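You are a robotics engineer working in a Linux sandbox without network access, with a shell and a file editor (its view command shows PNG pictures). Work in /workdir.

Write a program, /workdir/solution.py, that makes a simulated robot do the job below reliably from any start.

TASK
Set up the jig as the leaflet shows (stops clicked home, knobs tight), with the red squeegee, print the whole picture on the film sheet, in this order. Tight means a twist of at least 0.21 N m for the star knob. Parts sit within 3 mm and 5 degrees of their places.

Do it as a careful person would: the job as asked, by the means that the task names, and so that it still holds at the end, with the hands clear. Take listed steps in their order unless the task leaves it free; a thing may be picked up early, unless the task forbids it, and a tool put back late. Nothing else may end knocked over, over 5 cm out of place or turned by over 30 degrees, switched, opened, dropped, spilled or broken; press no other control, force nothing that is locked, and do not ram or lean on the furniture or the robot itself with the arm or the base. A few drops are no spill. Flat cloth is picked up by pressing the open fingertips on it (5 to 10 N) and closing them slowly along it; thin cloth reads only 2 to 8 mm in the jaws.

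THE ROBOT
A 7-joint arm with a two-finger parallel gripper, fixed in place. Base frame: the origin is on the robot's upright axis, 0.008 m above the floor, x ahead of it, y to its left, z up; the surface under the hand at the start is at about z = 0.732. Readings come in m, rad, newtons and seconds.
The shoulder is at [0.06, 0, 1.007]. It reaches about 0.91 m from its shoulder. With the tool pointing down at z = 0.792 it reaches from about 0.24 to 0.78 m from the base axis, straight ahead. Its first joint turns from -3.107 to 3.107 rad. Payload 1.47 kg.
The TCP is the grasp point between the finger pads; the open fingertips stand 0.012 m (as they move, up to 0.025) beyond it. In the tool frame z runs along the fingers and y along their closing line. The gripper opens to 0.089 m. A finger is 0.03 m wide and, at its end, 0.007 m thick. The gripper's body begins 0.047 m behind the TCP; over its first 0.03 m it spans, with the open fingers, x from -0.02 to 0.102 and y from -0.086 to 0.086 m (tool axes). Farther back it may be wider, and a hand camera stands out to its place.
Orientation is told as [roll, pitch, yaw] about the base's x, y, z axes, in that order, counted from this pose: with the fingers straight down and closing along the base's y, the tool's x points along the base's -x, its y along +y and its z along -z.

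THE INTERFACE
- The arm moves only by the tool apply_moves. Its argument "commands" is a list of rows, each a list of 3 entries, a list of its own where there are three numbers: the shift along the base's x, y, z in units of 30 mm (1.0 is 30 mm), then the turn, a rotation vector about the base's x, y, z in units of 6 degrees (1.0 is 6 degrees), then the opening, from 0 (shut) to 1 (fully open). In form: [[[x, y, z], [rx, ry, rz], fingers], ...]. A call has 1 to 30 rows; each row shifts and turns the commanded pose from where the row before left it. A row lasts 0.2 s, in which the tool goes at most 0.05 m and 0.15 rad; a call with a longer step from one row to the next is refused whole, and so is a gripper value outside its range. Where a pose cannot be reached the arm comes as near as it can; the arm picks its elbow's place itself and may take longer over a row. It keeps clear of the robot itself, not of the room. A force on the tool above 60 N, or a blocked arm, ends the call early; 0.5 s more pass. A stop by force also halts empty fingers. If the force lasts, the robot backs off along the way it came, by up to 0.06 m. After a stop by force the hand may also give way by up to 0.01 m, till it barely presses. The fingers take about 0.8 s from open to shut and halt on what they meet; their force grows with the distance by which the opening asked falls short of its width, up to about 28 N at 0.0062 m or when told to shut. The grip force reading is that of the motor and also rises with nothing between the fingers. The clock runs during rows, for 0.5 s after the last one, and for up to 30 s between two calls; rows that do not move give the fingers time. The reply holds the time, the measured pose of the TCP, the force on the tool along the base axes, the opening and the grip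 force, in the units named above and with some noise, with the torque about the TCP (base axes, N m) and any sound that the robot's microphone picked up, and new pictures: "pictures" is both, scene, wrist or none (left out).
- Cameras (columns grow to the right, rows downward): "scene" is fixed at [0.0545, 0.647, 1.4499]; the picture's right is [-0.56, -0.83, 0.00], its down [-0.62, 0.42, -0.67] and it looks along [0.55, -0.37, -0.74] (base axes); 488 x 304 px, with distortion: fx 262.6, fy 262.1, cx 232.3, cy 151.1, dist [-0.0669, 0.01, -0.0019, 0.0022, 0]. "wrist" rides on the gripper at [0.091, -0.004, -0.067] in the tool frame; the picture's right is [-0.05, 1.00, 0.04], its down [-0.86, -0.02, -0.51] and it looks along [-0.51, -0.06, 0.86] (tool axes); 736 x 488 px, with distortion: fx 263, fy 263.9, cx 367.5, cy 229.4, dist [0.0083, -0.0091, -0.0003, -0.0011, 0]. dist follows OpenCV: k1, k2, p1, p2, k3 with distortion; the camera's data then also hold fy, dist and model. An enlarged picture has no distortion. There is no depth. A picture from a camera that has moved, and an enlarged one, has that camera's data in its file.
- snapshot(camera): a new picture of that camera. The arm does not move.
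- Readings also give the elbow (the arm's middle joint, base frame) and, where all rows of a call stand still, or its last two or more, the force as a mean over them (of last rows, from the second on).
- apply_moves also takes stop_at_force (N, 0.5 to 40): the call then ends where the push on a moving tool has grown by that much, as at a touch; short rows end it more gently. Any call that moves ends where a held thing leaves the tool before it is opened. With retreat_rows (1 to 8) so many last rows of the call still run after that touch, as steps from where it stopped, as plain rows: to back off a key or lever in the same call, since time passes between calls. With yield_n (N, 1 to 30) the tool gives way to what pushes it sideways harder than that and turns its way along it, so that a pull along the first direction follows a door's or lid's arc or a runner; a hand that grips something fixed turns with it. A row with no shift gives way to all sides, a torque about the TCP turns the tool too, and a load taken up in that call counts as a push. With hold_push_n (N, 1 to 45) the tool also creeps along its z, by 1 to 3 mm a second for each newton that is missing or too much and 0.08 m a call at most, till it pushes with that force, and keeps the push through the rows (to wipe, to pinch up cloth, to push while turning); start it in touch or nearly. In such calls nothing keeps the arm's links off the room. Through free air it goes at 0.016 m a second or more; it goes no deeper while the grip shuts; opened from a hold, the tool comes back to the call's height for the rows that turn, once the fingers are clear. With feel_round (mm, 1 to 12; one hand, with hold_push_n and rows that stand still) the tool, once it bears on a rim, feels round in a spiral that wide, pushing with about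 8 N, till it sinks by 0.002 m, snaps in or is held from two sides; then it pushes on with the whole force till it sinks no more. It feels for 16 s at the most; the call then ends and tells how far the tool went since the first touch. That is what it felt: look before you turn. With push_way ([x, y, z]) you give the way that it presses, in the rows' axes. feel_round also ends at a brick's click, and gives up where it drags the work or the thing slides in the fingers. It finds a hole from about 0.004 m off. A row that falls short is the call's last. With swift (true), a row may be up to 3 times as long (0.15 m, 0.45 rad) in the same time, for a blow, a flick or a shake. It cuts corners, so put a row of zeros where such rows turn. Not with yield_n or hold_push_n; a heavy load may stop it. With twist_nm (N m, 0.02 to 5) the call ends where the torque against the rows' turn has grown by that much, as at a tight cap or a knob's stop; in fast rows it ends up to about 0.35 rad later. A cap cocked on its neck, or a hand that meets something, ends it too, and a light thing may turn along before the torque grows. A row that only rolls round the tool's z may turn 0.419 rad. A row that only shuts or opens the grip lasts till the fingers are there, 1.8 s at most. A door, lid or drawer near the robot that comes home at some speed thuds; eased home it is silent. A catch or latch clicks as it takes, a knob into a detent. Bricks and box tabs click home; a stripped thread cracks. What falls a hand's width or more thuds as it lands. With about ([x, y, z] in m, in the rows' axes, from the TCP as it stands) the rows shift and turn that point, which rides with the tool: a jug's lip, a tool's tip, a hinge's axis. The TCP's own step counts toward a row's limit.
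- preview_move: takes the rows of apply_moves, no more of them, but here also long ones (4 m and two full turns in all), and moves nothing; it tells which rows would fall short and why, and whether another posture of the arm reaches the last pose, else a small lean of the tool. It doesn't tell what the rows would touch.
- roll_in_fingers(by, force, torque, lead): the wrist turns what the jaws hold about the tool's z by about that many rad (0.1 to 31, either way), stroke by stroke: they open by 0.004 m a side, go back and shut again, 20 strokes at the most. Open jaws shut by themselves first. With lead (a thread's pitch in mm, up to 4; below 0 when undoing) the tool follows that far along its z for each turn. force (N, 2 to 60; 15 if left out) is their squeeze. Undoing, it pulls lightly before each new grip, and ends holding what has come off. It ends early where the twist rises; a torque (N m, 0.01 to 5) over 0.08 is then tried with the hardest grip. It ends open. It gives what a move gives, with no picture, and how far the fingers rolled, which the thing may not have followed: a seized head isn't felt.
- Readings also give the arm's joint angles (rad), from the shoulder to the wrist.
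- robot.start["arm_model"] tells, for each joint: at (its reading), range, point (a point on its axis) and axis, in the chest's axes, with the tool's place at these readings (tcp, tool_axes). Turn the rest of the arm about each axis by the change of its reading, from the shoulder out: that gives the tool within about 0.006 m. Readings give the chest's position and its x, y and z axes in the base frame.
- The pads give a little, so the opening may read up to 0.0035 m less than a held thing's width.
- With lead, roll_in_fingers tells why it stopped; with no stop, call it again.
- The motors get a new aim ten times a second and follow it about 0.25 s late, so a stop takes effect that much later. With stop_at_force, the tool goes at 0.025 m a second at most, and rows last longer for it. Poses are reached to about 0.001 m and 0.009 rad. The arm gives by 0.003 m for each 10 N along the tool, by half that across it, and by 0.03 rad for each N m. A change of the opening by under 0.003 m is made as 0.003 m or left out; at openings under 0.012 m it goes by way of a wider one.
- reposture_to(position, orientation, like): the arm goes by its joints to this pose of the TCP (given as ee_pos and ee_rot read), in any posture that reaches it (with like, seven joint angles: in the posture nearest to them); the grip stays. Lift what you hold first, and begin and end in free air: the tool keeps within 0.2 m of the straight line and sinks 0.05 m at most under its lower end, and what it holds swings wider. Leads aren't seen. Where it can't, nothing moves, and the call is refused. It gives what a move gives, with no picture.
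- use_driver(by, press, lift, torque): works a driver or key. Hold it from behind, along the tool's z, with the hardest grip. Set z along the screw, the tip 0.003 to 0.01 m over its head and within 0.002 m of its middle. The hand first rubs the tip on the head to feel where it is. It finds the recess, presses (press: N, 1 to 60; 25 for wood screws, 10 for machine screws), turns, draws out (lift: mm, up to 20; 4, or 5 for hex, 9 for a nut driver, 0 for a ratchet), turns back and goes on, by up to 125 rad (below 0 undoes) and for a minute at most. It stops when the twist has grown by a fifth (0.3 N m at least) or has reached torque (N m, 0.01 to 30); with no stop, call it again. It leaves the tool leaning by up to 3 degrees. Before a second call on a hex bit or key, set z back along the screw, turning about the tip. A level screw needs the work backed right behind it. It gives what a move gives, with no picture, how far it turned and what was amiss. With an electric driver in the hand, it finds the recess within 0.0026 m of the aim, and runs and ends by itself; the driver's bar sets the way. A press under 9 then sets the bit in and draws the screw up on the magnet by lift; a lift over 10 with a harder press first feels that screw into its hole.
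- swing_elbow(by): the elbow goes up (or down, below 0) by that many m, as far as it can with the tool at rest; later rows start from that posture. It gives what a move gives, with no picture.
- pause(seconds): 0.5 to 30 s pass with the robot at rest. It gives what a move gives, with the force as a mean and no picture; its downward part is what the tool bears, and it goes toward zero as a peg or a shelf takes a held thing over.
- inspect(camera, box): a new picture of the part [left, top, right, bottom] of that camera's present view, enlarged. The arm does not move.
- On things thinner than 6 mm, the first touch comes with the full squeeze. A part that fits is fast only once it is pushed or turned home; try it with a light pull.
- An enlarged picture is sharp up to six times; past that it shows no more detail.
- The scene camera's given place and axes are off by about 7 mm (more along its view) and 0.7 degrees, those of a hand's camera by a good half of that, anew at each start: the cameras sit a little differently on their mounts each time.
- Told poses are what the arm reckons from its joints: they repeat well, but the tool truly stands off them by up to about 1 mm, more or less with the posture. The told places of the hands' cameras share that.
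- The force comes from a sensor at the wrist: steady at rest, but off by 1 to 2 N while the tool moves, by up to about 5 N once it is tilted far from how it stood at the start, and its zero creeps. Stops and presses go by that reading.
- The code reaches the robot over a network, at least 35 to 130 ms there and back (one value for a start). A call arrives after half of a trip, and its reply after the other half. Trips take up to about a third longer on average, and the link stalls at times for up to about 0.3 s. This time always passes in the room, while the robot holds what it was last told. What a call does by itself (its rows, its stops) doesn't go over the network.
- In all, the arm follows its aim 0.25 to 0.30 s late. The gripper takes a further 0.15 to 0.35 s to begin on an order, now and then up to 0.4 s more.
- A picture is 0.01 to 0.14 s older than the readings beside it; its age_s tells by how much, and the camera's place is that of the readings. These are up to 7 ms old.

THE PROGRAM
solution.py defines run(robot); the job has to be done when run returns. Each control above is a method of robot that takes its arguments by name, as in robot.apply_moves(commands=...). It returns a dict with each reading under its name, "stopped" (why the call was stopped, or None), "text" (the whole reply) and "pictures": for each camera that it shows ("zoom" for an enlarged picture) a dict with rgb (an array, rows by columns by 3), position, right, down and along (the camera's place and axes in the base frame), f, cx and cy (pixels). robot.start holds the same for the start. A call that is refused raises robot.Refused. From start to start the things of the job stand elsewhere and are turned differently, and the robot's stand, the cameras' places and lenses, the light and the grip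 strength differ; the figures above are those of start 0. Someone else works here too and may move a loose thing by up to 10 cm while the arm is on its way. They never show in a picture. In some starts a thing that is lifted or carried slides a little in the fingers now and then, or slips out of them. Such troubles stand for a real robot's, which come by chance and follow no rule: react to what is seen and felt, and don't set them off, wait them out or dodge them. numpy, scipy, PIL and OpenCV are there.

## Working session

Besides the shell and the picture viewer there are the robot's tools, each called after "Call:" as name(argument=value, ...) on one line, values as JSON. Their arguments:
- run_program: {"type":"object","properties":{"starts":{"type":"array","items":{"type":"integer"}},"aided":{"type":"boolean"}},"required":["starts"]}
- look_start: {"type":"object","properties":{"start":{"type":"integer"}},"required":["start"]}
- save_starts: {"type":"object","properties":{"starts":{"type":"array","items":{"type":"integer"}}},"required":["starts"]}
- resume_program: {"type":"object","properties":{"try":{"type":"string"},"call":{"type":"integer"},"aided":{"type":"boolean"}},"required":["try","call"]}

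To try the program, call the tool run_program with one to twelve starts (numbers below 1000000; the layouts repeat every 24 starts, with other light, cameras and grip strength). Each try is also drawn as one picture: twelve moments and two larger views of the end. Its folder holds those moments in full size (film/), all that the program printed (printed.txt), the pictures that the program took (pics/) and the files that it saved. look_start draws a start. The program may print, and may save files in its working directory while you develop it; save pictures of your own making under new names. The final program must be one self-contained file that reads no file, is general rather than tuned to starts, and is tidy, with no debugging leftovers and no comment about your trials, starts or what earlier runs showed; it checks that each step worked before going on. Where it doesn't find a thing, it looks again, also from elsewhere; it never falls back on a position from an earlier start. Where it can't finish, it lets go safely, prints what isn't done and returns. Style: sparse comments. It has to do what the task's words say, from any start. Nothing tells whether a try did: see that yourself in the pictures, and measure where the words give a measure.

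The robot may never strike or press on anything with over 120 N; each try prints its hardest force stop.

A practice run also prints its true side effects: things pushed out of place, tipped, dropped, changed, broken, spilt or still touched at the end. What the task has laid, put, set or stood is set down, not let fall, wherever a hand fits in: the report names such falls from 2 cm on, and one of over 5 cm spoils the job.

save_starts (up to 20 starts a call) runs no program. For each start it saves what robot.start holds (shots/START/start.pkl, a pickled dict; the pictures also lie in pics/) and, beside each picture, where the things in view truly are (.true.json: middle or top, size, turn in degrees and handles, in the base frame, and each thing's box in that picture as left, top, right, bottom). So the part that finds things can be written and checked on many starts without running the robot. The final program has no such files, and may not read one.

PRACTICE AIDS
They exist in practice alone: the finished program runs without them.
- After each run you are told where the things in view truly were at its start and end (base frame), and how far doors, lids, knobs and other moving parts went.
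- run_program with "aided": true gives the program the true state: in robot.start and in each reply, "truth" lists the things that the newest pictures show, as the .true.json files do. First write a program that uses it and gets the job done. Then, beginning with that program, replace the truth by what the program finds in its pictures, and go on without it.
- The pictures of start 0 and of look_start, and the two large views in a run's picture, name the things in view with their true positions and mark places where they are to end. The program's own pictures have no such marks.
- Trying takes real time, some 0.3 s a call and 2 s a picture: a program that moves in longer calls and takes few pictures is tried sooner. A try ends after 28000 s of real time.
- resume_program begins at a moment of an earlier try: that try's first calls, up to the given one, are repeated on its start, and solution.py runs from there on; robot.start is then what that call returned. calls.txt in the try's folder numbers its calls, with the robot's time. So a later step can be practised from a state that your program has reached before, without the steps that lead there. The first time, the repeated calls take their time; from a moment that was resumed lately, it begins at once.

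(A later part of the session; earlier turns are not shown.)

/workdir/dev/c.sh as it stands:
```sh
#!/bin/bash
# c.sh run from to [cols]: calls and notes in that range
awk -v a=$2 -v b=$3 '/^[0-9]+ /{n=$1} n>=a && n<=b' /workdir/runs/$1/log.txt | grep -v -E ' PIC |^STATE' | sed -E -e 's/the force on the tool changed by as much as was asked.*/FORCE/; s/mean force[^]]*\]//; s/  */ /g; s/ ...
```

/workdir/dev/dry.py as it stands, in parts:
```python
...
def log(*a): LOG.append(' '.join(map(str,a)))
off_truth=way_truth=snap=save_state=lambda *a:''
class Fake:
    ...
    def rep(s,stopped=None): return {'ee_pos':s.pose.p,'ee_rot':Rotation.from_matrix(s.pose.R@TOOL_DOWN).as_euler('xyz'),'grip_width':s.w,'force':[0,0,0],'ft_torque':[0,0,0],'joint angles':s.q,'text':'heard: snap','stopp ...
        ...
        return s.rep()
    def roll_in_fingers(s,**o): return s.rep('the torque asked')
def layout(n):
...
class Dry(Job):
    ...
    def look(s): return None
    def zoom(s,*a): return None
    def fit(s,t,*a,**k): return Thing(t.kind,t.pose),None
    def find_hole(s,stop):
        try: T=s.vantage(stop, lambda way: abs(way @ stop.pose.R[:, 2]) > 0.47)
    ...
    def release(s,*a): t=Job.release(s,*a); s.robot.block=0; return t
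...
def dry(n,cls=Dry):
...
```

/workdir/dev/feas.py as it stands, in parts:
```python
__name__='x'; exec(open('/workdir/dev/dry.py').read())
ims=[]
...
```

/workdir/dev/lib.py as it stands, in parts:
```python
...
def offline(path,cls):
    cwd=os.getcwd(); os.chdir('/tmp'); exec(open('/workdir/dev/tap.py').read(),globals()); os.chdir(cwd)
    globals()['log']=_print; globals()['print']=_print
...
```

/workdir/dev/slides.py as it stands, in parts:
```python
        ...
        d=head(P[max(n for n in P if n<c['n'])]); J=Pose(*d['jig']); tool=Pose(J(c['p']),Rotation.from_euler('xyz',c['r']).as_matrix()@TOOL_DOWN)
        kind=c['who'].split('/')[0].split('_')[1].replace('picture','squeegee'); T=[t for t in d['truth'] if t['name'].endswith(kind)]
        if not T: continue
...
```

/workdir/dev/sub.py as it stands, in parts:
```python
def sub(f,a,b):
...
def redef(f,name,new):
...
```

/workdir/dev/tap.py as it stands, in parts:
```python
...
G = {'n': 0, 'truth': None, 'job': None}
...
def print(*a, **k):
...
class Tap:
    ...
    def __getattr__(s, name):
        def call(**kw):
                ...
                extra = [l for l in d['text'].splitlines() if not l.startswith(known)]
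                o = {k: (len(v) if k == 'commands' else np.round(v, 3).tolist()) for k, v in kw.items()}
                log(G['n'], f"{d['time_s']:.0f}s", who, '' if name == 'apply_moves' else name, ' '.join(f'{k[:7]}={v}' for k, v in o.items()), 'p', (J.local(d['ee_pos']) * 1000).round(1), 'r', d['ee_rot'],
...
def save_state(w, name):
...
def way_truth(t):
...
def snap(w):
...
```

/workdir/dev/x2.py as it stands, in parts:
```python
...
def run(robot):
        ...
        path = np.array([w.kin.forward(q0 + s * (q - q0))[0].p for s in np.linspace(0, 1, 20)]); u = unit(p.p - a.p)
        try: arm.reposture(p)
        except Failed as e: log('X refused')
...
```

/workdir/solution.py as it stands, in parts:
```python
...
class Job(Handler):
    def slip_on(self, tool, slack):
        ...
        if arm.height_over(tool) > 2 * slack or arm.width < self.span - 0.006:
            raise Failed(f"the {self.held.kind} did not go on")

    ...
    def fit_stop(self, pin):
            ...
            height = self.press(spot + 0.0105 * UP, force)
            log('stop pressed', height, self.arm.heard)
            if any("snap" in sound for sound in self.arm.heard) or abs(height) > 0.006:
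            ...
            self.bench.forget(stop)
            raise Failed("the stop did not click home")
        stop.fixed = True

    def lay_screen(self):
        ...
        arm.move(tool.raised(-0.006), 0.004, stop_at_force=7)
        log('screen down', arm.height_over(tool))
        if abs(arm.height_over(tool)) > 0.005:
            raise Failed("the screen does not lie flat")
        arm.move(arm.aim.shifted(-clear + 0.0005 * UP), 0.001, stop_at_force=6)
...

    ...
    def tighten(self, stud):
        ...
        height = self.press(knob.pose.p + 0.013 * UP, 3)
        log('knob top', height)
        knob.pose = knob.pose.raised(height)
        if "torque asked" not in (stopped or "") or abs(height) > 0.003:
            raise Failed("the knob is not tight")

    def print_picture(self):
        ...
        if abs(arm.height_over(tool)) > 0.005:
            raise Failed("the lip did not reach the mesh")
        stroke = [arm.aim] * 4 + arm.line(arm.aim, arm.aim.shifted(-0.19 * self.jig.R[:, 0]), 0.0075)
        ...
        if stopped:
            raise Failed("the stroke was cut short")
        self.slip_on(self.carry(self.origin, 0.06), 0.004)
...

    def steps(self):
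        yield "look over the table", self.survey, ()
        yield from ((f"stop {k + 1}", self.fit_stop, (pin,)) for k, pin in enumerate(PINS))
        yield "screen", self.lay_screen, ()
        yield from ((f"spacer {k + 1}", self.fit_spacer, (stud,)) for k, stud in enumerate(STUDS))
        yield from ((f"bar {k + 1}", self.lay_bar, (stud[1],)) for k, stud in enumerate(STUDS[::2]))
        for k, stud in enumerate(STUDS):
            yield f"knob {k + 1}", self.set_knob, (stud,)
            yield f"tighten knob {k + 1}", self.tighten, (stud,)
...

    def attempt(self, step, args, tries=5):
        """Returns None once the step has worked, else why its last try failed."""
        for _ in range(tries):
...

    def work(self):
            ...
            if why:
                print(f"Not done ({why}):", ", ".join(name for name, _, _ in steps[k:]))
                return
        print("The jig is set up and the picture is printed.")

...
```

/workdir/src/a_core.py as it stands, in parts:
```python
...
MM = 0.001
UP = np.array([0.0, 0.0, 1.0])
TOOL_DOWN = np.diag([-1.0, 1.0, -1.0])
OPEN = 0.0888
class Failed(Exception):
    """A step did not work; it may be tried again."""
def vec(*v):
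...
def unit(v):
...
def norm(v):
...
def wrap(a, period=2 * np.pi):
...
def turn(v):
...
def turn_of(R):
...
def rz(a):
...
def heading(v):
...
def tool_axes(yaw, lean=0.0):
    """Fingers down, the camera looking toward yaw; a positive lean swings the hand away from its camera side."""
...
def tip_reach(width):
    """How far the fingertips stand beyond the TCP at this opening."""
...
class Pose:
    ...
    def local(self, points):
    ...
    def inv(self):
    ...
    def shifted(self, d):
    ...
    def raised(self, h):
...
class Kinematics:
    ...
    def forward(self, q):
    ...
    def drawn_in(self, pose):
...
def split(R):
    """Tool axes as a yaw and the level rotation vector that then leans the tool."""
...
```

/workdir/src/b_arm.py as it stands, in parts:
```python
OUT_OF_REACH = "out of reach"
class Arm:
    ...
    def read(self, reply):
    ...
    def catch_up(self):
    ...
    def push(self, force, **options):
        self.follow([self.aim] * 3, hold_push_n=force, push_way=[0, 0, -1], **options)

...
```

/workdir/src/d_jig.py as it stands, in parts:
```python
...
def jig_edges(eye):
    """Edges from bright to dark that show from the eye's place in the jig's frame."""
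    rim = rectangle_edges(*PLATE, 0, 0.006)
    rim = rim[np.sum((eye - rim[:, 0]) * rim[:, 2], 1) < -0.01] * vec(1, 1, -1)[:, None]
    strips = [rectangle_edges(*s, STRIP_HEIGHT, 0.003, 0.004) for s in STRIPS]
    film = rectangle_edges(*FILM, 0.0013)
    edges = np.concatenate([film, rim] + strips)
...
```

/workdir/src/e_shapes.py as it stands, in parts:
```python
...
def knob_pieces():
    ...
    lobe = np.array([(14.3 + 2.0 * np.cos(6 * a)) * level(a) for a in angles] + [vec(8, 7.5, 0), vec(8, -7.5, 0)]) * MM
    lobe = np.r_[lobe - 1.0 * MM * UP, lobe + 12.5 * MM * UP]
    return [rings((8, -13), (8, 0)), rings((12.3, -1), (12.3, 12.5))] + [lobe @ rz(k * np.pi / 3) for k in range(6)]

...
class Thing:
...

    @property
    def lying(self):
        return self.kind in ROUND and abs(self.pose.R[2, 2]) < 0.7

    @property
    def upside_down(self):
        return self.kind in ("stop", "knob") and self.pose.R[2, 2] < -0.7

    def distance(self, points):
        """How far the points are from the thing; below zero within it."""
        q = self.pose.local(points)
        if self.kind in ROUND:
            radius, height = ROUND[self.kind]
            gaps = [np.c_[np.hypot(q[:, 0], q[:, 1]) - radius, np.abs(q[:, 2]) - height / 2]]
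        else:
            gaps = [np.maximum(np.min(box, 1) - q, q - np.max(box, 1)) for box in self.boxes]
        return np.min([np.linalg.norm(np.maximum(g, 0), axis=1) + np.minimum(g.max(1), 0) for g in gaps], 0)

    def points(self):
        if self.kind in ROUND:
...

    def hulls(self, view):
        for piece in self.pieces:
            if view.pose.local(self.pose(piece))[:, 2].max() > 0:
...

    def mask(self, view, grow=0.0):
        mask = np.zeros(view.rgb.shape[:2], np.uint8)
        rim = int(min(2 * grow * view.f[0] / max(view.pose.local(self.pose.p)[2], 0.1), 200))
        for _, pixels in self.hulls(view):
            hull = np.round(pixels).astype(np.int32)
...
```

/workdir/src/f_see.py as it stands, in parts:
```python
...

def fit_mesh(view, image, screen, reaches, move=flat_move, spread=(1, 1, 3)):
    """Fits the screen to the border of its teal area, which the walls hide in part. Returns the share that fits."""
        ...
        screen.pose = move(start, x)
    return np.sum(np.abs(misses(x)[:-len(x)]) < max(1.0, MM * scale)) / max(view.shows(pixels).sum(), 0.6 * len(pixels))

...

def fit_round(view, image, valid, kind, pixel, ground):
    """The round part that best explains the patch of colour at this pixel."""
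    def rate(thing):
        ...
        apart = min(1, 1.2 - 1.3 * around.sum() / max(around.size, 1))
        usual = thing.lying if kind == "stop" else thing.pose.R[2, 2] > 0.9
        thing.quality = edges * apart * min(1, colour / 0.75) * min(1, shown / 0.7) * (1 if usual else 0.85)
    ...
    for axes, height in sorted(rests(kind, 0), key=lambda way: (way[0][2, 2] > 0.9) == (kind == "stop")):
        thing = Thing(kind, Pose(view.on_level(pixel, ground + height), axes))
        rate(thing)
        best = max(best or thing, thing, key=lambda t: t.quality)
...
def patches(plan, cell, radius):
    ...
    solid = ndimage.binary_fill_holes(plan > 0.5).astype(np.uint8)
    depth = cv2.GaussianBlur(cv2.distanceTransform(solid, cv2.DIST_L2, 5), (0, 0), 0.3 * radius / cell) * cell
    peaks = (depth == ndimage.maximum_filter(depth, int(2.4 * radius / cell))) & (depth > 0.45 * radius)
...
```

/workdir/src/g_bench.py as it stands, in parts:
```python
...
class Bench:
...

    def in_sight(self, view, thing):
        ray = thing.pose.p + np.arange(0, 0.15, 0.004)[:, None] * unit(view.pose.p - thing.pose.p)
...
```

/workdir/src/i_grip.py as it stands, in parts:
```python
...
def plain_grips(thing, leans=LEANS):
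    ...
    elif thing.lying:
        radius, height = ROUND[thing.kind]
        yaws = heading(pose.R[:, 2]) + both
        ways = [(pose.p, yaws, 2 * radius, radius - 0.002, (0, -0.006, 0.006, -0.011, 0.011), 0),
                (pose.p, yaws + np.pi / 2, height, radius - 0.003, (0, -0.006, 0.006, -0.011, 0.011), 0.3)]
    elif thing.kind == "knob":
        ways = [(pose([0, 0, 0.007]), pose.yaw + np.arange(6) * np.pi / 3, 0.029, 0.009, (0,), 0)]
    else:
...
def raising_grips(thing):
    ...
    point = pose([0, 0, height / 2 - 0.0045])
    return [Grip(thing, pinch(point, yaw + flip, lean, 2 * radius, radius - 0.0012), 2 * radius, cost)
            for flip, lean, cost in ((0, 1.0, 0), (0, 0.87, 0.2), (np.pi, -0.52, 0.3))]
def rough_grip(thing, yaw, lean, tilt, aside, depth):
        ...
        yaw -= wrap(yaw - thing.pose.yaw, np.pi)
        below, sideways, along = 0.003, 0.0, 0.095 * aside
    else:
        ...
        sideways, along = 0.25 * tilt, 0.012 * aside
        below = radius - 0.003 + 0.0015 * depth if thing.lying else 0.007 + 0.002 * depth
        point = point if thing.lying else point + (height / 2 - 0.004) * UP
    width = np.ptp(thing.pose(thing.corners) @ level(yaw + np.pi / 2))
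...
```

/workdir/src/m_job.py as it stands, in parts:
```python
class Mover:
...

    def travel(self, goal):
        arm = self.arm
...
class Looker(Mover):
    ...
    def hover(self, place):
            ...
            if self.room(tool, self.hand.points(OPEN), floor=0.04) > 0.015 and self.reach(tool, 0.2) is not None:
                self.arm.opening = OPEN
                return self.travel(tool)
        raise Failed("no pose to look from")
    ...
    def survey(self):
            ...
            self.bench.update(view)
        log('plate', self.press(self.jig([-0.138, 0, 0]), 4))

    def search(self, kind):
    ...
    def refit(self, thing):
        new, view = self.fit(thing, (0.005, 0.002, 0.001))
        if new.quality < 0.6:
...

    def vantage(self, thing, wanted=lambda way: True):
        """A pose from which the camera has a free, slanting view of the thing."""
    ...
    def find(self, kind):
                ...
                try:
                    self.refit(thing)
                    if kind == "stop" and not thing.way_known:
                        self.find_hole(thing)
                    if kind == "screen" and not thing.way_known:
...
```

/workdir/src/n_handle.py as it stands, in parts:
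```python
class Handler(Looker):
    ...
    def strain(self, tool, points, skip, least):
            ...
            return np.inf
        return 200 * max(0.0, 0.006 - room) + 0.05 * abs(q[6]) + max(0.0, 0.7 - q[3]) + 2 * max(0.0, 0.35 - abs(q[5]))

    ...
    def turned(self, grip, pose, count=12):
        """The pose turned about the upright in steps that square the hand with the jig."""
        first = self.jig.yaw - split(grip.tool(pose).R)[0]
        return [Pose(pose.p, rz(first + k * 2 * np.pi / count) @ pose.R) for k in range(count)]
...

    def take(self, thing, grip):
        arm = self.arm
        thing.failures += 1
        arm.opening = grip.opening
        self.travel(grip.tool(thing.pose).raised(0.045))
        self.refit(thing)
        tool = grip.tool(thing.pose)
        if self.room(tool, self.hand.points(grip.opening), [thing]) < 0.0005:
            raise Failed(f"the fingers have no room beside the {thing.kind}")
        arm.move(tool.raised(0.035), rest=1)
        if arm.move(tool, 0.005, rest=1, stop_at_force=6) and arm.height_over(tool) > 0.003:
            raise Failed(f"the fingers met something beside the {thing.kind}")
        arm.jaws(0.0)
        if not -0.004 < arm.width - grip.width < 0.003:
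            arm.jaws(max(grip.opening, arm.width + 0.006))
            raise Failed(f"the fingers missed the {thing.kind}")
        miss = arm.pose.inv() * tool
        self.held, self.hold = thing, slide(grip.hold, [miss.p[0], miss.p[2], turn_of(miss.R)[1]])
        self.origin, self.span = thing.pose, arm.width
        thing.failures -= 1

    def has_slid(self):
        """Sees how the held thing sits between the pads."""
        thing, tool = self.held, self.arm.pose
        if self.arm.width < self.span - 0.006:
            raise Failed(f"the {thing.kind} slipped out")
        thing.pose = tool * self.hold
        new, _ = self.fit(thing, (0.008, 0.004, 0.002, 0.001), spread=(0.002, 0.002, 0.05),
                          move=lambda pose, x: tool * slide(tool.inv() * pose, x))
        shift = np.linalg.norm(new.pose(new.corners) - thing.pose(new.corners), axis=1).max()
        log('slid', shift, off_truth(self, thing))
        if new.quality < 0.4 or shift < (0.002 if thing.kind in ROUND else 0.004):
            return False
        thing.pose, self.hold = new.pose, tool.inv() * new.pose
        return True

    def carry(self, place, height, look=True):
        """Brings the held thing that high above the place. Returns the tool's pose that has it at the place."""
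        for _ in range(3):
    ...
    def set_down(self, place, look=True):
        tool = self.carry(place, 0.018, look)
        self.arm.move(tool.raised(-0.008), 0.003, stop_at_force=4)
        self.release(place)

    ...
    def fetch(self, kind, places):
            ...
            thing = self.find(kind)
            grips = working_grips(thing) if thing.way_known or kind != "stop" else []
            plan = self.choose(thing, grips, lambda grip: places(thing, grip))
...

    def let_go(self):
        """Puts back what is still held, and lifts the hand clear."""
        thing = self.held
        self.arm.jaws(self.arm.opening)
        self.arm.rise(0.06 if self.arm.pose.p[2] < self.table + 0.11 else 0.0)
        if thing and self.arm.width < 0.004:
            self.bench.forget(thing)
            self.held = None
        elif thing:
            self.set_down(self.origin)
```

View /workdir/v/a.png

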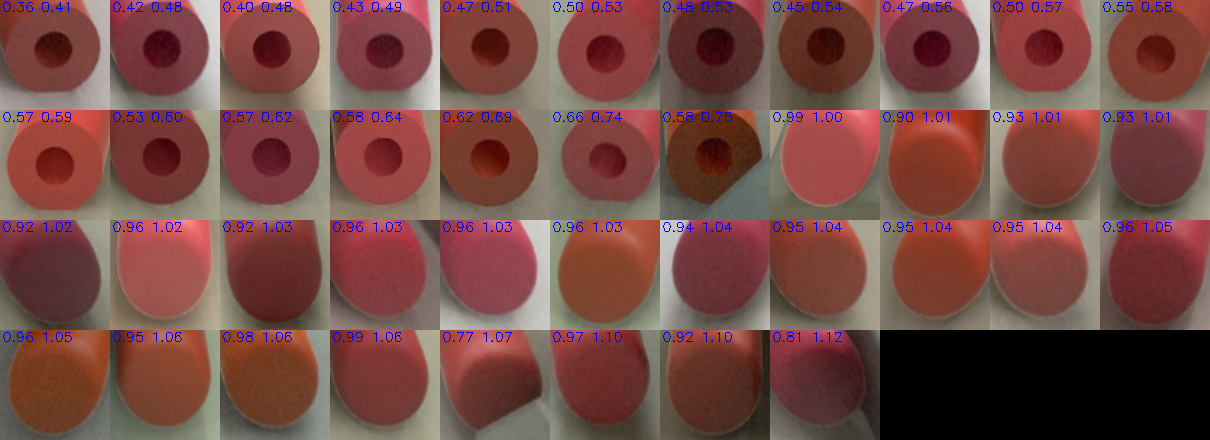

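```bash
cd /workdir && cp -r src src_022
cat > /tmp/ed.py <<'EOF'
exec(open('/workdir/dev/sub.py').read())
# core
redef('a','solve','''
    def solve(self, pose, margin=0.12, near=None):
        """Joint angles that reach the pose with room to spare, with the elbow up or near to given ones, or None."""
        bearing = self.bearing(pose.p - 0.247 * pose.R[:, 2])
        q = vec(bearing, 0.2, 0, 1.7, 0, 1.2, wrap(bearing - tool_yaw(pose.R) + np.pi)) if near is None else near.copy()
        free = [0, 1, 3, 4, 5, 6]
        for _ in range(25):
            tool, points, axes = self.forward(q)
            error = np.r_[pose.p - tool.p, 0.3 * turn_of(pose.R @ tool.R.T)]
            if norm(error) < 1e-4:
                break
            J = np.c_[np.cross(axes, tool.p - points), 0.3 * axes].T[:, free]
            step = np.linalg.solve(J.T @ J + 1e-5 * np.eye(6), J.T @ error)
            q[free] += step * min(1.0, 0.5 / np.abs(step).max())
        else:
            return None
        if near is not None:
            return np.clip(q, self.range[:, 0] + margin, self.range[:, 1] - margin)
        q[6] = wrap(q[6])
        inside = np.all(q > self.range[:, 0] + margin) and np.all(q < self.range[:, 1] - margin)
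        return q if inside else None
''')
redef('a','split','''
def tool_yaw(R):
    """The yaw that is left once the tool is turned the shortest way to point down."""
    axis = np.cross(R[:, 2], -UP)
    return heading((turn(unit(axis) * np.arctan2(norm(axis), -R[2, 2])) @ R @ TOOL_DOWN)[:, 0])
''')
sub('n','split(grip.tool(pose).R)[0]','tool_yaw(grip.tool(pose).R)')
# arm
redef('b','arc','')
redef('b','reposture','''
    def glide(self, q):
        """Goes to these joint angles, in stages so short that the way is plain. Returns why it stopped, or None."""
        stages = int(np.max(np.abs(q - self.joints) / vec(0.9, 1, 0.9, 1.2, 1.5, 1.5, 7))) + 1
        for stage in np.linspace(self.joints, q, stages + 1)[1:]:
            pose = self.kin.forward(stage)[0]
            angles = Rotation.from_matrix(pose.R @ TOOL_DOWN).as_euler("xyz")
            self.read(self.robot.reposture_to(position=pose.p.tolist(), orientation=angles.tolist(), like=stage.tolist()))
            self.aim = self.pose if self.reply["stopped"] else pose
            if self.reply["stopped"]:
                return self.reply["stopped"]
        return None
''')
sub('b','''        self.follow([self.aim] * 3, hold_push_n''','''        return self.follow([self.aim] * 3, hold_push_n''')
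# jig
sub('d','rectangle_edges(*PLATE, 0, 0.006)','rectangle_edges(*PLATE, -0.0008, 0.006)')
sub('d','rectangle_edges(*s, STRIP_HEIGHT, 0.003','rectangle_edges(*s, STRIP_HEIGHT - 0.0008, 0.003')
sub('d','(*FILM, 0.0013)','(*FILM, 0.0005)')
# shapes
sub('e','lobe - 1.0 * MM * UP, lobe + 12.5 * MM * UP','lobe + 3 * MM * UP, lobe + 12.5 * MM * UP')
sub('e','rings((8, -13), (8, 0)), rings((12.3, -1), (12.3, 12.5))','rings((9, -13), (9, 3)), rings((12.3, 3), (12.3, 12.5))')
redef('e','distance','''
    @property
    def rest_height(self):
        """How high its middle is above its lowest point."""
        return -np.min(self.corners @ self.pose.R[2])

    def distances(self, points):
        """How far the points are from each of the thing's pieces; below zero within it."""
        q = self.pose.local(points)
        if self.kind in ROUND:
            radius, height = ROUND[self.kind]
            gaps = [np.c_[np.hypot(q[:, 0], q[:, 1]) - radius, np.abs(q[:, 2]) - height / 2]]
        else:
            gaps = [np.maximum(np.min(box, 1) - q, q - np.max(box, 1)) for box in self.boxes]
        return np.array([np.linalg.norm(np.maximum(g, 0), axis=1) + np.minimum(g.max(1), 0) for g in gaps])

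    def distance(self, points):
        return self.distances(points).min(0)
''')
sub('e','''    def hulls(self, view):
        for piece in self.pieces:''','''    def hulls(self, view, chosen=True):
        for piece in itertools.compress(self.pieces, np.broadcast_to(chosen, len(self.pieces))):''')
sub('e','def mask(self, view, grow=0.0):','def mask(self, view, grow=0.0, chosen=True):')
sub('e','for _, pixels in self.hulls(view):','for _, pixels in self.hulls(view, chosen):')
# see
sub('f','0.6 * len(pixels))','least * len(pixels))')
sub('f','def fit_mesh(view, image, screen, reaches, move=flat_move, spread=(1, 1, 3)):','def fit_mesh(view, image, screen, reaches, move=flat_move, spread=(1, 1, 3), least=0.6):')
# bench
sub('g','''    def in_sight(self''','''    def unhidden(self, view, thing):
        """The pixels where neither the hand nor another thing is in front of this thing."""
        points = thing.pose(thing.points())
        points = points[::len(points) // 80 + 1]
        rays = points + np.arange(0.005, 0.15, 0.003)[:, None, None] * unit(view.pose.p - points)
        valid = self.open_to(view, thing.kind)
        for other in self.things:
            if other is not thing:
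                valid &= ~other.mask(view, 0.0015, other.distances(rays.reshape(-1, 3)).min(1) < 0)
        return valid

    def in_sight(self''')
# grips
sub('i','''        ways = [(pose.p, yaws, 2 * radius, radius - 0.002, (0, -0.006, 0.006, -0.011, 0.011), 0),
                (pose.p, yaws + np.pi / 2, height, radius - 0.003, (0, -0.006, 0.006, -0.011, 0.011), 0.3)]
    elif thing.kind == "knob":
        ways = [(pose([0, 0, 0.007]), pose.yaw + np.arange(6) * np.pi / 3, 0.029, 0.009, (0,), 0)]''',
'''        ways = [(pose.p, yaws, 2 * radius, thing.rest_height - 0.0023, (0, -0.006, 0.006, -0.011, 0.011), 0),
                (pose.p, yaws + np.pi / 2, height, thing.rest_height - 0.003, (0, -0.006, 0.006, -0.011, 0.011), 0.3)]
    elif thing.kind == "knob" and thing.upside_down:
        ways = [(pose.p + 0.005 * UP, pose.yaw + np.arange(0.5, 6) * np.pi / 3, 0.018, 0.007, (0,), 0)]
    elif thing.kind == "knob":
        ways = [(pose([0, 0, 0.008]), pose.yaw + np.arange(6) * np.pi / 3, 0.029, 0.014, (0,), 0)]''')
sub('i','2 * radius, radius - 0.0012)','2 * radius, thing.rest_height - 0.0012)')
sub('i','below = radius - 0.003 + 0.0015 * depth','below = thing.rest_height - 0.003 + 0.0015 * depth')
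sub('i','''        radius, height = ROUND[thing.kind]
        sideways''','''        sideways''')
sub('i','point + (height / 2 - 0.004) * UP','point + (thing.rest_height - 0.004) * UP')
# mover
redef('m','way','''
    def way(self, goal, opening):
        """Straight up, across by the joints at the lowest height that is clear, and straight down."""
        arm, kin = self.arm, self.kin
        points = self.outline(arm.width, self.held, self.hold)
        posture = kin.solve(goal, 0.0)
        for top in min(arm.aim.p[2], goal.p[2]) + np.arange(0, 0.42, 0.015) if posture is not None else ():
            a, b = (kin.drawn_in(pose.raised(max(0.0, top - pose.p[2]))) for pose in (arm.aim, goal))
            first, last = kin.solve(a, 0.0, arm.joints), kin.solve(b, 0.08, posture)
            if last is None or self.room(b, self.hand.points(opening), floor=0.03) < 0.008:
                continue
            first = arm.joints if first is None else first
            path = np.linspace(first, last, int(np.abs(last - first) @ vec(45, 40, 30, 30, 15, 15, 8)) + 2)
            if all(self.room(kin.forward(q)[0], points, floor=0.038) > 0.014 for q in path):
                return a, last
        raise Failed("no clear way")
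''')
redef('m','travel','''
    def travel(self, goal, opening=None):
        """Goes to the pose; the fingers take the opening before the hand comes down."""
        arm = self.arm
        top, joints = self.way(goal, arm.width if opening is None else opening)
        step = 0.025 if self.held else 0.04
        stopped = arm.follow(map(self.kin.drawn_in, arm.line(arm.aim, top, step))) if top.p[2] > arm.aim.p[2] else None
        if not stopped or stopped == OUT_OF_REACH:
            stopped = arm.glide(joints)
        if not stopped and opening not in (None, arm.opening):
            arm.jaws(opening)
        stopped = stopped or arm.follow(map(self.kin.drawn_in, arm.line(arm.aim, goal, step)), 1)
        if stopped or norm(arm.pose.p - goal.p) > 0.015:
            raise Failed(f"the arm did not arrive ({stopped})")
        if arm.catch_up():
            arm.move(goal, rest=1)
''')
sub('m','''        step = 0.025 if self.held else 0.04
        stopped = arm.follow(map(self.kin.drawn_in, arm.line(arm.aim, top, step))) if top.p[2] > arm.aim.p[2] else None''','''        stopped = self.climb(arm.aim, arm.aim.raised(top - arm.aim.p[2])) if top > arm.aim.p[2] else None''')
sub('m','''arm.follow(map(self.kin.drawn_in, arm.line(arm.aim, goal, step)), 1)''','''self.climb(Pose([*goal.p[:2], arm.aim.p[2]], arm.aim.R), goal)''')
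sub('m','return a, last','return top, last')
sub('m','''    def travel(self''','''    def climb(self, a, b):
        """Goes up or down from a to b, nearer to the shoulder where the arm is too short."""
        path = [self.arm.aim]
        for pose in self.arm.line(a, b, 0.025 if self.held else 0.035):
            path += self.arm.line(path[-1], self.kin.drawn_in(pose))
        return self.arm.follow(path[1:], 1)

    def travel(self''')
redef('m','press','''
    def poke(self, point):
        """Brings the shut fingertips over the point. Returns the tool's pose that has them on it."""
        tools = []
        for lean, k in itertools.product((0, 0.15, -0.15, 0.3, -0.3), range(8)):
            R = tool_axes(self.jig.yaw + k * np.pi / 4, lean)
            tools.append(Pose(point + 0.008 * UP - R @ vec(-0.013 * np.sign(lean), 0, tip_reach(0)), R))
        tool = self.nearest(tools, self.hand.points(0.0), 0.003)
        self.travel(tool.raised(0.01), 0.0)
        return tool.raised(-0.008)

    def press(self, tool, force, step=0.002):
        """Presses down toward the pose. Returns how far above it the tool was stopped."""
        self.arm.move(tool.raised(-0.006 - 0.0005 * force), step, stop_at_force=force)
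        return self.arm.height_over(tool)
''')
sub('m','''                self.arm.opening = OPEN
                return self.travel(tool)''','''                return self.travel(tool, OPEN)''')
sub('m','''        log('plate', self.press(self.jig([-0.138, 0, 0]), 4))
''','')
redef('m','fit','''
    def fit(self, thing, reaches=(0.005, 0.002, 0.001), **freedom):
        """A copy of the thing, fitted to a new picture; the share of it in view; and that picture."""
        view = self.zoom(thing.pose.p, 0.035) if thing.kind in ROUND else self.look()
        image, valid, new = shade(view, thing.kind), self.bench.unhidden(view, thing), Thing(thing.kind, thing.pose)
        if thing.kind == "screen":
            new.quality = fit_mesh(view, image, new, reaches, least=0.25, **freedom)
        else:
            new.quality = min(fit_outline(view, image, valid, new, reaches, **freedom), cover(view, image, valid, new)[1])
        shown = cover(view, image, valid, thing)[0]
        log('fit', thing.kind, round(new.quality, 2), round(shown, 2), ((new.pose.p - thing.pose.p) * 1000).round(1), round(norm(turn_of(new.pose.R @ thing.pose.R.T)), 2), off_truth(self, new))
        return new, shown, view
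''')
sub('m','''new, view = self.fit(thing, (0.005, 0.002, 0.001))''','''new, _, view = self.fit(thing)''')
sub('m','''    def vantage(self''','''    def recheck(self, thing):
        """Sees that the thing has not been moved, as far as it shows from here. Returns its fit and the picture."""
        new, shown, view = self.fit(thing)
        aside = norm(np.cross(new.pose.p - thing.pose.p, unit(thing.pose.p - view.pose.p)))
        if shown > 0.4 and (new.quality < 0.45 or aside > (0.003 if thing.kind in ROUND else 0.005)):
            thing.quality = 0.0
            raise Failed(f"the {thing.kind} is not where it was")
        return new, view

    def vantage(self''')
redef('m','find_hole','''
    def find_hole(self, thing, view):
        """Tells a part's ends apart: the hole shows as a dark spot amid one of them."""
        seen = thing
        if thing.lying:
            try:
                tool = self.vantage(thing, lambda way: abs(way @ thing.pose.R[:, 2]) > 0.47)
            except Failed:
                return
            self.travel(tool, OPEN)
            seen, view = self.recheck(thing)
        end = np.sign(seen.pose.local(view.pose.p)[2])
        xs = np.arange(-28, 29) * 0.25 * MM
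        face = view.plan(seen.pose * Pose([0, 0, ROUND[thing.kind][1] / 2 * end]), xs, xs)[0].mean(2)
        face, r = cv2.GaussianBlur(face, (0, 0), 1.5), np.hypot(xs[:, None], xs)
        share = np.percentile(face[r < 0.0025], 15) / np.percentile(face[(r > 0.0045) & (r < 0.006)], 25)
        if (share < 0.86) == (end > 0):
            thing.pose = thing.pose * Pose(R=TOOL_DOWN)
        thing.way_known = True
        log('hole', share, way_truth(thing))
''')
sub('m','''                    self.refit(thing)
                    if kind == "stop" and not thing.way_known:
                        self.find_hole(thing)''','''                    view = self.refit(thing)
                    if not thing.way_known and (kind == "stop" or kind == "knob" and not thing.lying):
                        self.find_hole(thing, view)''')
# handler
sub('n','2 * max(0.0, 0.35 - abs(q[5]))','2 * max(0.0, 0.35 - abs(q[5]), q[3] - 2.8)')
redef('n','take','''
    def take(self, thing, grip):
        arm, tool = self.arm, grip.tool(thing.pose)
        thing.failures += 1
        self.travel(tool.raised(0.038), grip.opening)
        if thing.failures % 2:
            self.recheck(thing)
        if arm.move(tool, 0.005, rest=1, stop_at_force=6) and arm.height_over(tool) > 0.003:
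            raise Failed(f"the fingers met something beside the {thing.kind}")
        arm.jaws(0.0)
        if not -0.0045 < arm.width - grip.width < 0.003:
            arm.jaws(max(grip.opening, arm.width + 0.006))
            raise Failed(f"the fingers missed the {thing.kind}")
        miss = arm.pose.inv() * tool
        self.held, self.hold = thing, slide(grip.hold, [miss.p[0], miss.p[2], turn_of(miss.R)[1]])
        self.origin, self.span = thing.pose, arm.width
        thing.failures = 0

    def check_grip(self):
        if self.arm.width < self.span - 0.006:
            raise Failed(f"the {self.held.kind} slipped out")
''')
redef('n','has_slid','''
    def has_slid(self):
        """Sees how a large thing sits between the pads. Small ones show too little, and are felt into place."""
        thing, tool = self.held, self.arm.pose
        self.check_grip()
        if thing.kind in ROUND:
            return False
        thing.pose = tool * self.hold
        new = self.fit(thing, (0.008, 0.004, 0.002, 0.001), spread=(0.002, 0.002, 0.05),
                       move=lambda pose, x: tool * slide(tool.inv() * pose, x))[0]
        shift = np.linalg.norm(new.pose(new.corners) - thing.pose(new.corners), axis=1).max()
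        log('slid', shift, off_truth(self, thing))
        if new.quality < 0.6 or shift < 0.004:
            return False
        thing.pose, self.hold = new.pose, tool.inv() * new.pose
        return True
''')
sub('n','''        tool = self.carry(place, 0.018, look)
        self.arm.move(tool.raised(-0.008), 0.003, stop_at_force=4)
''','''        self.press(self.carry(place, 0.02, look), 4, 0.003)
        self.check_grip()
''')
sub('n','''            grips = working_grips(thing) if thing.way_known or kind != "stop" else []''','''            on_jig = thing.lying and self.bench.ground(thing.pose.p) > self.table + 0.005
            grips = [] if on_jig or kind == "stop" and not thing.way_known else working_grips(thing)''')
redef('n','let_go','''
    def let_go(self):
        """Puts back what is still held, and lifts the hand clear."""
        arm, thing = self.arm, self.held
        arm.jaws(arm.opening)
        if thing and arm.width < 0.004:
            arm.jaws(0.006)
        arm.rise(0.06 if arm.pose.p[2] < self.table + 0.11 else 0.0)
        if thing and arm.width < 0.008:
            self.bench.forget(thing)
            self.held = None
            self.search(thing.kind, len(self.bench.loose(thing.kind)) + 1)
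        elif thing:
            self.set_down(self.origin)
''')
redef('m','search','''
    def search(self, kind, count=1):
        """Looks over the table bit by bit, beginning under the hand, till so many loose things of the kind are known."""
        here = vec(*self.arm.pose.p[:2], self.jig.p[2] + 0.24)
        places = [self.jig([x, y, 0.24]) for x in (-0.13, 0.06, 0.25) for y in np.arange(-0.58, 0.6, 0.185)]
        views = []
        for place in sorted(places + [here], key=lambda p: norm(p - here)):
            try:
                views.append(self.look_down(place))
            except Failed:
                continue
            self.bench.update(views[-1])
            if kind == "squeegee":
                self.bench.find_squeegee(views)
            if len(self.bench.loose(kind)) >= count:
                return
        raise Failed(f"no {kind} is to be seen")
''')
EOF
python3 /tmp/ed.py
cat > src/p_job.py <<'EOF'
TWIST = 0.3
PRINT_FORCE = 12.5


class Job(Handler):
    def is_caught(self):
        """Feels whether a pin holds the part from both sides."""
        arm, middle, forces = self.arm, self.arm.aim, []
        for side in (1, -1):
            arm.move(middle.shifted(side * 0.0025 * middle.R[:, 1]), 0.003, rest=2)
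            forces.append(arm.force @ middle.R[:, 1])
        arm.move(middle)
        log('caught', np.round(forces, 1))
        return forces[1] - forces[0] > 5

    def slip_on(self, tool, slack, depth):
        """Lowers the held part onto a pin that goes so deep into it, feeling for the hole if it lands on the tip."""
        arm = self.arm
        self.press(tool, 4, 0.004)
        for force, radius in ((6, 4), (12, 7)):
            found = arm.height_over(tool) < slack
            self.check_grip()
            found = found or arm.push(force, feel_round=radius)
            self.check_grip()
            log('slip_on', arm.height_over(tool))
            if found and (arm.height_over(tool) < 0.01 if depth > 0.02 else self.is_caught()):
                return
        raise Failed(f"the {self.held.kind} did not go on")

    def sits(self, kind, home):
        """Sees whether such a part is at its place; if so, it counts as part of the jig from now on."""
        near = [t for t in self.bench.all(kind) if norm((t.pose.p - home.p)[:2]) < 0.012]
        self.hover(home.p + (0.22 if kind in ROUND else 0.26) * UP)
        view = self.zoom(home.p, 0.035) if kind in ROUND else self.look()
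        image, thing = shade(view, kind), Thing(kind, home)
        if kind == "spacer":
            ring = view.project(home(rings((5.5, 13.5), (7.5, 13.5))))
            thing.quality = np.mean((view.sample(image, ring) > 0.5) | (view.sample(view.rgb, ring)[:, 0] > 1.2 * view.table[0]))
        elif kind in ROUND:
            thing = fit_round(view, image, view.clear > 0, kind, view.project(home.p), home.p[2] - thing.rest_height, True)
        elif kind == "screen":
            thing.quality = fit_mesh(view, image, thing, (0.005, 0.002, 0.001))
        else:
            thing.quality = fit_outline(view, image, view.clear > 0, thing, (0.005, 0.002, 0.001))
        off = norm(thing.pose.p - home.p) if kind in ROUND else np.abs(thing.pose(thing.corners) - home(thing.corners)).max()
        log('sits', kind, round(thing.quality, 2), off, off_truth(self, thing))
        if thing.quality < 0.6 or off > (0.0025 if kind == "screen" else 0.0035):
            return None
        thing.pose, thing.fixed = Pose(home.p, thing.pose.R), True
        self.bench.forget(*near)
        self.bench.things.append(thing)
        return thing

    def mount(self, kind, home, put):
        """Puts a part in its place, unless an earlier try has left one there."""
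        there = home in self.begun and self.sits(kind, home)
        self.begun.append(home)
        if not there:
            put(kind, home)
            there = self.sits(kind, home)
        if not there:
            raise Failed(f"the {kind} is not at its place")
        return there

    def put_round(self, kind, home):
        def places(thing, grip):
            pose = Pose(home.p, upright(thing.pose.R))
            lowest = grip.tool(pose)(self.hand.points(grip.width)[:, :3])[:, 2].min()
            return self.turned(grip, pose.raised(max(0.0, self.jig.p[2] + 0.002 - lowest)))

        depth = {"stop": PIN_HEIGHT, "spacer": STUD_HEIGHT, "knob": 0.007}[kind]
        place = self.fetch(kind, places)
        self.arm.heard.clear()
        self.slip_on(self.carry(place, depth + 0.016), 0.0025, depth)
        self.release(Pose(home.p, place.R))

    def put_screen(self, kind, home):
        arm, clear = self.arm, self.jig.R @ vec(-0.0025, -0.0025, 0)
        tool = self.carry(self.fetch(kind, lambda thing, grip: [home.shifted(clear)]), 0.063)
        height = self.press(tool, 7, 0.004)
        log('screen down', height)
        self.check_grip()
        if not -0.005 < height < 0.012:
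            raise Failed("the screen does not lie flat")
        arm.move(arm.aim.shifted(-clear + 0.0005 * UP), 0.001, stop_at_force=6)
        self.release(home)

    def put_bar(self, kind, home):
        place = self.fetch(kind, lambda thing, grip: [home, home * Pose(R=rz(np.pi))])
        self.slip_on(self.carry(place, 0.039), 0.004, 0.023)
        self.release(place)

    def fit_stop(self, home):
        def clicked():
            return any("snap" in sound for sound in self.arm.heard)

        stop = self.mount("stop", home, self.put_round)
        tool = self.poke(home.p + stop.rest_height * UP)
        for force, step in ((15, 0.002), (30, 0.002), (40, 0.002), (40, 0.004)):
            height = self.press(tool, force, step)
            log('stop pressed', height, self.arm.heard)
            if clicked() or abs(height) > 0.006:
                break
        self.arm.rise(0.02)
        if abs(height) > 0.003 or not clicked():
            stop.fixed = abs(height) < 0.003
            raise Failed("the stop did not click home")

    def fit_knob(self, home):
        arm, knob = self.arm, self.mount("knob", home, self.put_round)
        tools = [pinch(home.p, knob.pose.yaw + k * np.pi / 3, 0, 0.03, 0.007) for k in range(6)]
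        tool = self.nearest(tools, self.hand.points(0.045), 0.002, [knob])
        self.travel(tool.raised(0.03), 0.045)
        if arm.move(tool, 0.005, rest=1, stop_at_force=6):
            raise Failed("the fingers met something beside the knob")
        for _ in range(4):
            stopped = arm.screw(31, torque=TWIST)
            if stopped:
                break
        arm.rise(0.03)
        seated = home.raised(-0.0065)
        height = self.press(self.poke(home.p + knob.rest_height * UP).raised(-0.0065), 3)
        arm.rise(0.02)
        log('knob top', height)
        knob.pose = seated.raised(height)
        if "torque asked" not in (stopped or "") or abs(height) > 0.003:
            raise Failed("the knob is not tight")

    def print_picture(self):
        arm = self.arm
        start = self.jig([0.108, 0, 0.0545])
        place = self.fetch("squeegee", lambda thing, grip: [Pose(start, rz(self.jig.yaw + a)) for a in (0, np.pi)])
        tool = self.carry(place, 0.04)
        save_state(self, 'print')
        if not -0.005 < self.press(tool, 5, 0.004) < 0.01:
            raise Failed("the lip did not reach the mesh")
        stroke = [arm.aim] * 4 + arm.line(arm.aim, arm.aim.shifted(-0.19 * self.jig.R[:, 0]), 0.0075)
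        stopped = arm.follow(stroke, hold_push_n=PRINT_FORCE)
        arm.rise(0.05)
        if stopped:
            raise Failed("the stroke was cut short")
        self.slip_on(self.carry(self.origin, 0.06), 0.004, 0.04)
        self.release(self.origin)
        self.look_down(self.jig([0, 0, 0.26]))
        self.zoom(self.jig.p, 0.08)

    def steps(self):
        def at(point, height):
            return self.jig * Pose(point + height * UP)

        yield "look over the table", self.survey, lambda: ()
        for k, pin in enumerate(PINS):
            yield f"stop {k + 1}", self.fit_stop, lambda: (at(pin, 0.0105),)
        yield "screen", self.mount, lambda: ("screen", at(0, 0.0155), self.put_screen)
        for k, stud in enumerate(STUDS):
            yield f"spacer {k + 1}", self.mount, lambda: ("spacer", at(stud, 0.0135), self.put_round)
        for k, stud in enumerate(STUDS[::2]):
            yield f"bar {k + 1}", self.mount, lambda: ("bar", at(stud * (0, 1, 0), 0.0325), self.put_bar)
        for k, stud in enumerate(STUDS):
            yield f"knob {k + 1}", self.fit_knob, lambda: (at(stud, 0.056),)
        yield "print", self.print_picture, lambda: ()

    def attempt(self, step, args, tries=6):
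        """Returns None once the step has worked, else why its last try failed."""
        for _ in range(tries):
            try:
                step(*args)
                return None
            except (Failed, self.robot.Refused) as error:
                why = str(error)
                log('FAILED', step.__name__, why)
                snap(self)
            if step != self.let_go:
                self.attempt(self.let_go, (), 3)
        return why

    def work(self):
        steps = self.steps()
        self.begun = []
        for k, (name, step, args) in enumerate(steps):
            if k < G.get('from', 0): continue
            log('STEP', k, name); k and save_state(self, f's{k}')
            why = self.attempt(step, args())
            if why:
                print(f"Not done ({why}):", ", ".join([name] + [later for later, _, _ in steps]))
                return
        print("The jig is set up and the picture is printed.")
EOF
cat > /tmp/ed.py <<'EOF'
exec(open('/workdir/dev/sub.py').read())
sub('f','def fit_round(view, image, valid, kind, pixel, ground):','def fit_round(view, image, valid, kind, pixel, ground, on_pin=False):')
sub('f','usual = thing.lying if kind == "stop" else','usual = thing.lying if kind == "stop" and not on_pin else')
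sub('f','''        thing = Thing(kind, Pose(view.on_level(pixel, ground + height), axes))
        rate''','''        if on_pin and axes[2, 2] < 0.9:
            continue
        thing = Thing(kind, Pose(view.on_level(pixel, ground + height), axes))
        rate''')
sub('/workdir/dev/tap.py',"o = {k: (len(v) if k == 'commands' else np.round(v, 3).tolist()) for k, v in kw.items()}","o = {k: (len(v) if k == 'commands' else np.round(v, 3).tolist()) for k, v in kw.items() if name != 'reposture_to'}")
EOF
python3 /tmp/ed.py; cat dev/dry.py
```

```text
exec(open('/workdir/dev/lib.py').read())
import time, traceback
LOG=[]
def log(*a): LOG.append(' '.join(map(str,a)))
off_truth=way_truth=snap=save_state=lambda *a:''
class Fake:
    Refused=KeyError
    def __init__(s,start): s.start=start; s.kin=Kinematics(start); s.pose=Pose(start['ee_pos'],Rotation.from_euler('xyz',start['ee_rot']).as_matrix()@TOOL_DOWN); s.q=np.array(start['joint angles']); s.t=0; s.block=0; s.w=OPEN; s.bad=0
    def rep(s,stopped=None): return {'ee_pos':s.pose.p,'ee_rot':Rotation.from_matrix(s.pose.R@TOOL_DOWN).as_euler('xyz'),'grip_width':s.w,'force':[0,0,0],'ft_torque':[0,0,0],'joint angles':s.q,'text':'heard: snap','stopped':stopped}
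    def apply_moves(s,commands,**o):
        for d,r,g in commands:
            assert norm(d)*.03<=.05 and norm(np.radians(r)*6)<=.42
            s.pose=Pose(s.pose.p+np.array(d)*.03,turn(np.radians(r)*6)@s.pose.R); s.w=max(g*OPEN,s.block)
        q=s.kin.solve(s.pose,0.0); s.t+=.2*len(commands)+.6
        if q is not None: s.q=q
        else: s.bad+=1
        return s.rep()
    def roll_in_fingers(s,**o): return s.rep('the torque asked')
def layout(n):
    T=[]
    for f in glob.glob(f'/workdir/shots/{n}/pics/*.true.json'):
        d=json.load(open(f)); d=d if isinstance(d,list) else d.get('things',d)
        T+=[t for t in d if not any(norm(np.array(t['centre'])-u['centre'])<.002 for u in T)]
    return T
class Dry(Job):
    def survey(s):
        T=s.T; J=s.jig=true_jig(T); s.table=J.p[2]-PLATE_HEIGHT; B=s.bench=Bench(J,s.kin.shoulder); B.update=lambda v:None; B.find_squeegee=lambda v:None
        for t in T:
            k=t['name'].split()[-1]; y=np.radians(t.get('yaw',0)); c=t['centre']
            if k in PIECES and k!='leaflet':
                h={'stop':.008,'spacer':.0135,'knob':.013,'bar':.0045,'screen':.0125,'squeegee':.057}[k]
                B.things.append(Thing(k,Pose([c[0],c[1],s.table+h],rz(y)@ON_SIDE if k=='stop' else rz(y+np.pi/2))))
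                if k=='squeegee': B.things.append(Thing('holder',B.things[-1].pose.raised(-.057)))
        B.find_leaflet(View(s.robot.start['pictures']['scene'])); s.notes.append(str((B.top.local(B.all('leaflet')[0].pose.p)[:2]).round(2)) if B.all('leaflet') else 'noleaf')
        for k,n in PARTS.items():
            while len(B.all(k))<n:
                o=B.all(k)[0]; t=Thing(k,o.pose); t.pose=Pose(s.free_spots(t)[0]+(o.pose.p[2]-s.table)*UP,o.pose.R); B.things.append(t)
        B.all('screen')[0].way_known=True; s.prepare()
    def prepare(s): pass
    def attempt(s,step,args,tries=2): return Job.attempt(s,step,args,2)
    def look(s): return None
    def zoom(s,*a): return None
    def fit(s,t,*a,**k): return Thing(t.kind,t.pose),None
    def find_hole(s,stop):
        try: T=s.vantage(stop, lambda way: abs(way @ stop.pose.R[:, 2]) > 0.47)
        except Failed: return
        s.arm.opening=OPEN; s.travel(T); stop.way_known=True
    def take(s,t,g):
        s.robot.block=g.width; log('take',t.kind,round(g.cost,2)); s.notes.append(t.kind[:2]+(f'{g.cost:.1f}' if g.cost else '')); Job.take(s,t,g)
    def release(s,*a): t=Job.release(s,*a); s.robot.block=0; return t
    def press(s,*a): Job.press(s,*a); return 0
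    def make_room(s,t,*a): s.notes.append('MR'); return Job.make_room(s,t,*a)
    def slip_on(s,tool,slack): s.arm.move(tool)
Arm.height_over=lambda s,p:0
def dry(n,cls=Dry):
    LOG.clear(); t0=time.time(); r=Fake(pickle.load(open(f'/workdir/shots/{n}/start.pkl','rb'))); w=cls(r); w.T=layout(n); w.notes=[]
    g=globals(); P=print; g['print']=lambda *a: a[0].startswith('Not') and P(a[0])
    try: w.work()
    except Exception: traceback.print_exc()
    del g['print']
    print(n,f'{r.t:.0f}s cpu{time.time()-t0:.0f} bad{r.bad}',' '.join(w.notes),*{l for l in LOG if 'FAILED' in l},flush=True); return w
if __name__=='__main__':
    for n in sys.argv[1:]: dry(n)
```

```bash
cd /workdir && cat > /tmp/ed.py <<'EOF'
exec(open('/workdir/dev/sub.py').read())
redef('n','let_go','''
    def let_go(self):
        """Puts back what is still held, or looks where it fell, and lifts the hand clear."""
        arm, thing = self.arm, self.held
        arm.jaws(arm.opening)
        if thing and arm.width < 0.008:
            self.bench.forget(thing)
            self.held = None
            arm.jaws(0.016)
        arm.rise(0.06 if arm.pose.p[2] < self.table + 0.11 else 0.0)
        if self.held:
            self.span = arm.width
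            self.set_down(self.origin)
        elif thing:
            self.search(thing.kind, len(self.bench.loose(thing.kind)) + 1)
''')
sub('p','''else 0.0035):
            return None''','''else 0.0035):
            for other in near:
                other.fixed, other.quality = False, 0.0
            return None''')
D='/workdir/dev/dry.py'
sub(D,"    def roll_in_fingers","""    def reposture_to(s,position,orientation,like):
        s.t+=.75+1.11*abs(s.q-like).max(); s.q=np.array(like); s.pose=s.kin.forward(s.q)[0]; return s.rep()
    def roll_in_fingers""")
sub(D,"q=s.kin.solve(s.pose,0.0);","q=s.kin.solve(s.pose,0.0,s.q);")
sub(D,"if q is not None: s.q=q","if q is not None and norm(turn_of(s.kin.forward(q)[0].R@s.pose.R.T))<.01: s.q=q")
sub(D,"Thing(t.kind,t.pose),None","Thing(t.kind,t.pose),1,None\n    def recheck(s,t): return t,None\n    def sits(s,k,h):\n        s.hover(h.p+.22*UP); t=[t for t in s.bench.all(k) if norm(t.pose.p-h.p)<.01]\n        if t: t[0].fixed=True; return t[0]")
sub(D,"def find_hole(s,stop):","def find_hole(s,stop,v):\n        if not stop.lying: return")
sub(D,"s.arm.opening=OPEN; s.travel(T)","s.travel(T,OPEN)")
sub(D,"def slip_on(s,tool,slack)","def slip_on(s,tool,*a)")
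EOF
python3 /tmp/ed.py; (timeout 560 python3 dev/dry.py 0 1 2 3 4 5 & timeout 560 python3 dev/dry.py 6 7 8 9 10 11; wait)
```

```text
6 0s cpu0 bad0 
0 0s cpu0 bad0 
7 0s cpu0 bad0 
8 0s cpu0 bad0 
1 0s cpu0 bad0 
9 0s cpu0 bad0 
2 0s cpu0 bad0 
10 0s cpu0 bad0 
3 0s cpu0 bad0 
11 0s cpu0 bad0 
4 0s cpu0 bad0 
5 0s cpu0 bad0 Traceback (most recent call last):
  File "/workdir/dev/dry.py", line 65, in dry
    try: w.work()
         ~~~~~~^^
  File "/workdir/src/p_job.py", line 183, in work
    if k < G.get('from', 0): continue
           ^
NameError: name 'G' is not defined
Traceback (most recent call last):
  File "/workdir/dev/dry.py", line 65, in dry
    try: w.work()
         ~~~~~~^^
  File "/workdir/src/p_job.py", line 183, in work
    if k < G.get('from', 0): continue
           ^
NameError: name 'G' is not defined
Traceback (most recent call last):
  File "/workdir/dev/dry.py", line 65, in dry
    try: w.work()
         ~~~~~~^^
  File "/workdir/src/p_job.py", line 183, in work
    if k < G.get('from', 0): continue
           ^
NameError: name 'G' is not defined
Traceback (most recent call last):
  File "/workdir/dev/dry.py", line 65, in dry
    try: w.work()
         ~~~~~~^^
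  File "/workdir/src/p_job.py", line 183, in work
    if k < G.get('from', 0): continue
           ^
NameError: name 'G' is not defined
Traceback (most recent call last):
  File "/workdir/dev/dry.py", line 65, in dry
    try: w.work()
         ~~~~~~^^
  File "/workdir/src/p_job.py", line 183, in work
    if k < G.get('from', 0): continue
           ^
NameError: name 'G' is not defined
Traceback (most recent call last):
Traceback (most recent call last):
  File "/workdir/dev/dry.py", line 65, in dry
    try: w.work()
         ~~~~~~^^
  File "/workdir/src/p_job.py", line 183, in work
    if k < G.get('from', 0): continue
           ^
NameError: name 'G' is not defined
  File "/workdir/dev/dry.py", line 65, in dry
    try: w.work()
         ~~~~~~^^
  File "/workdir/src/p_job.py", line 183, in work
    if k < G.get('from', 0): continue
           ^
NameError: name 'G' is not defined
Traceback (most recent call last):
Traceback (most recent call last):
  File "/workdir/dev/dry.py", line 65, in dry
    try: w.work()
         ~~~~~~^^
  File "/workdir/src/p_job.py", line 183, in work
    if k < G.get('from', 0): continue
           ^
NameError: name 'G' is not defined
  File "/workdir/dev/dry.py", line 65, in dry
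    try: w.work()
         ~~~~~~^^
  File "/workdir/src/p_job.py", line 183, in work
    if k < G.get('from', 0): continue
           ^
NameError: name 'G' is not defined
Traceback (most recent call last):
  File "/workdir/dev/dry.py", line 65, in dry
    try: w.work()
         ~~~~~~^^
  File "/workdir/src/p_job.py", line 183, in work
    if k < G.get('from', 0): continue
           ^
NameError: name 'G' is not defined
Traceback (most recent call last):
  File "/workdir/dev/dry.py", line 65, in dry
    try: w.work()
         ~~~~~~^^
  File "/workdir/src/p_job.py", line 183, in work
    if k < G.get('from', 0): continue
           ^
NameError: name 'G' is not defined
Traceback (most recent call last):
  File "/workdir/dev/dry.py", line 65, in dry
    try: w.work()
         ~~~~~~^^
  File "/workdir/src/p_job.py", line 183, in work
    if k < G.get('from', 0): continue
           ^
NameError: name 'G' is not defined
```

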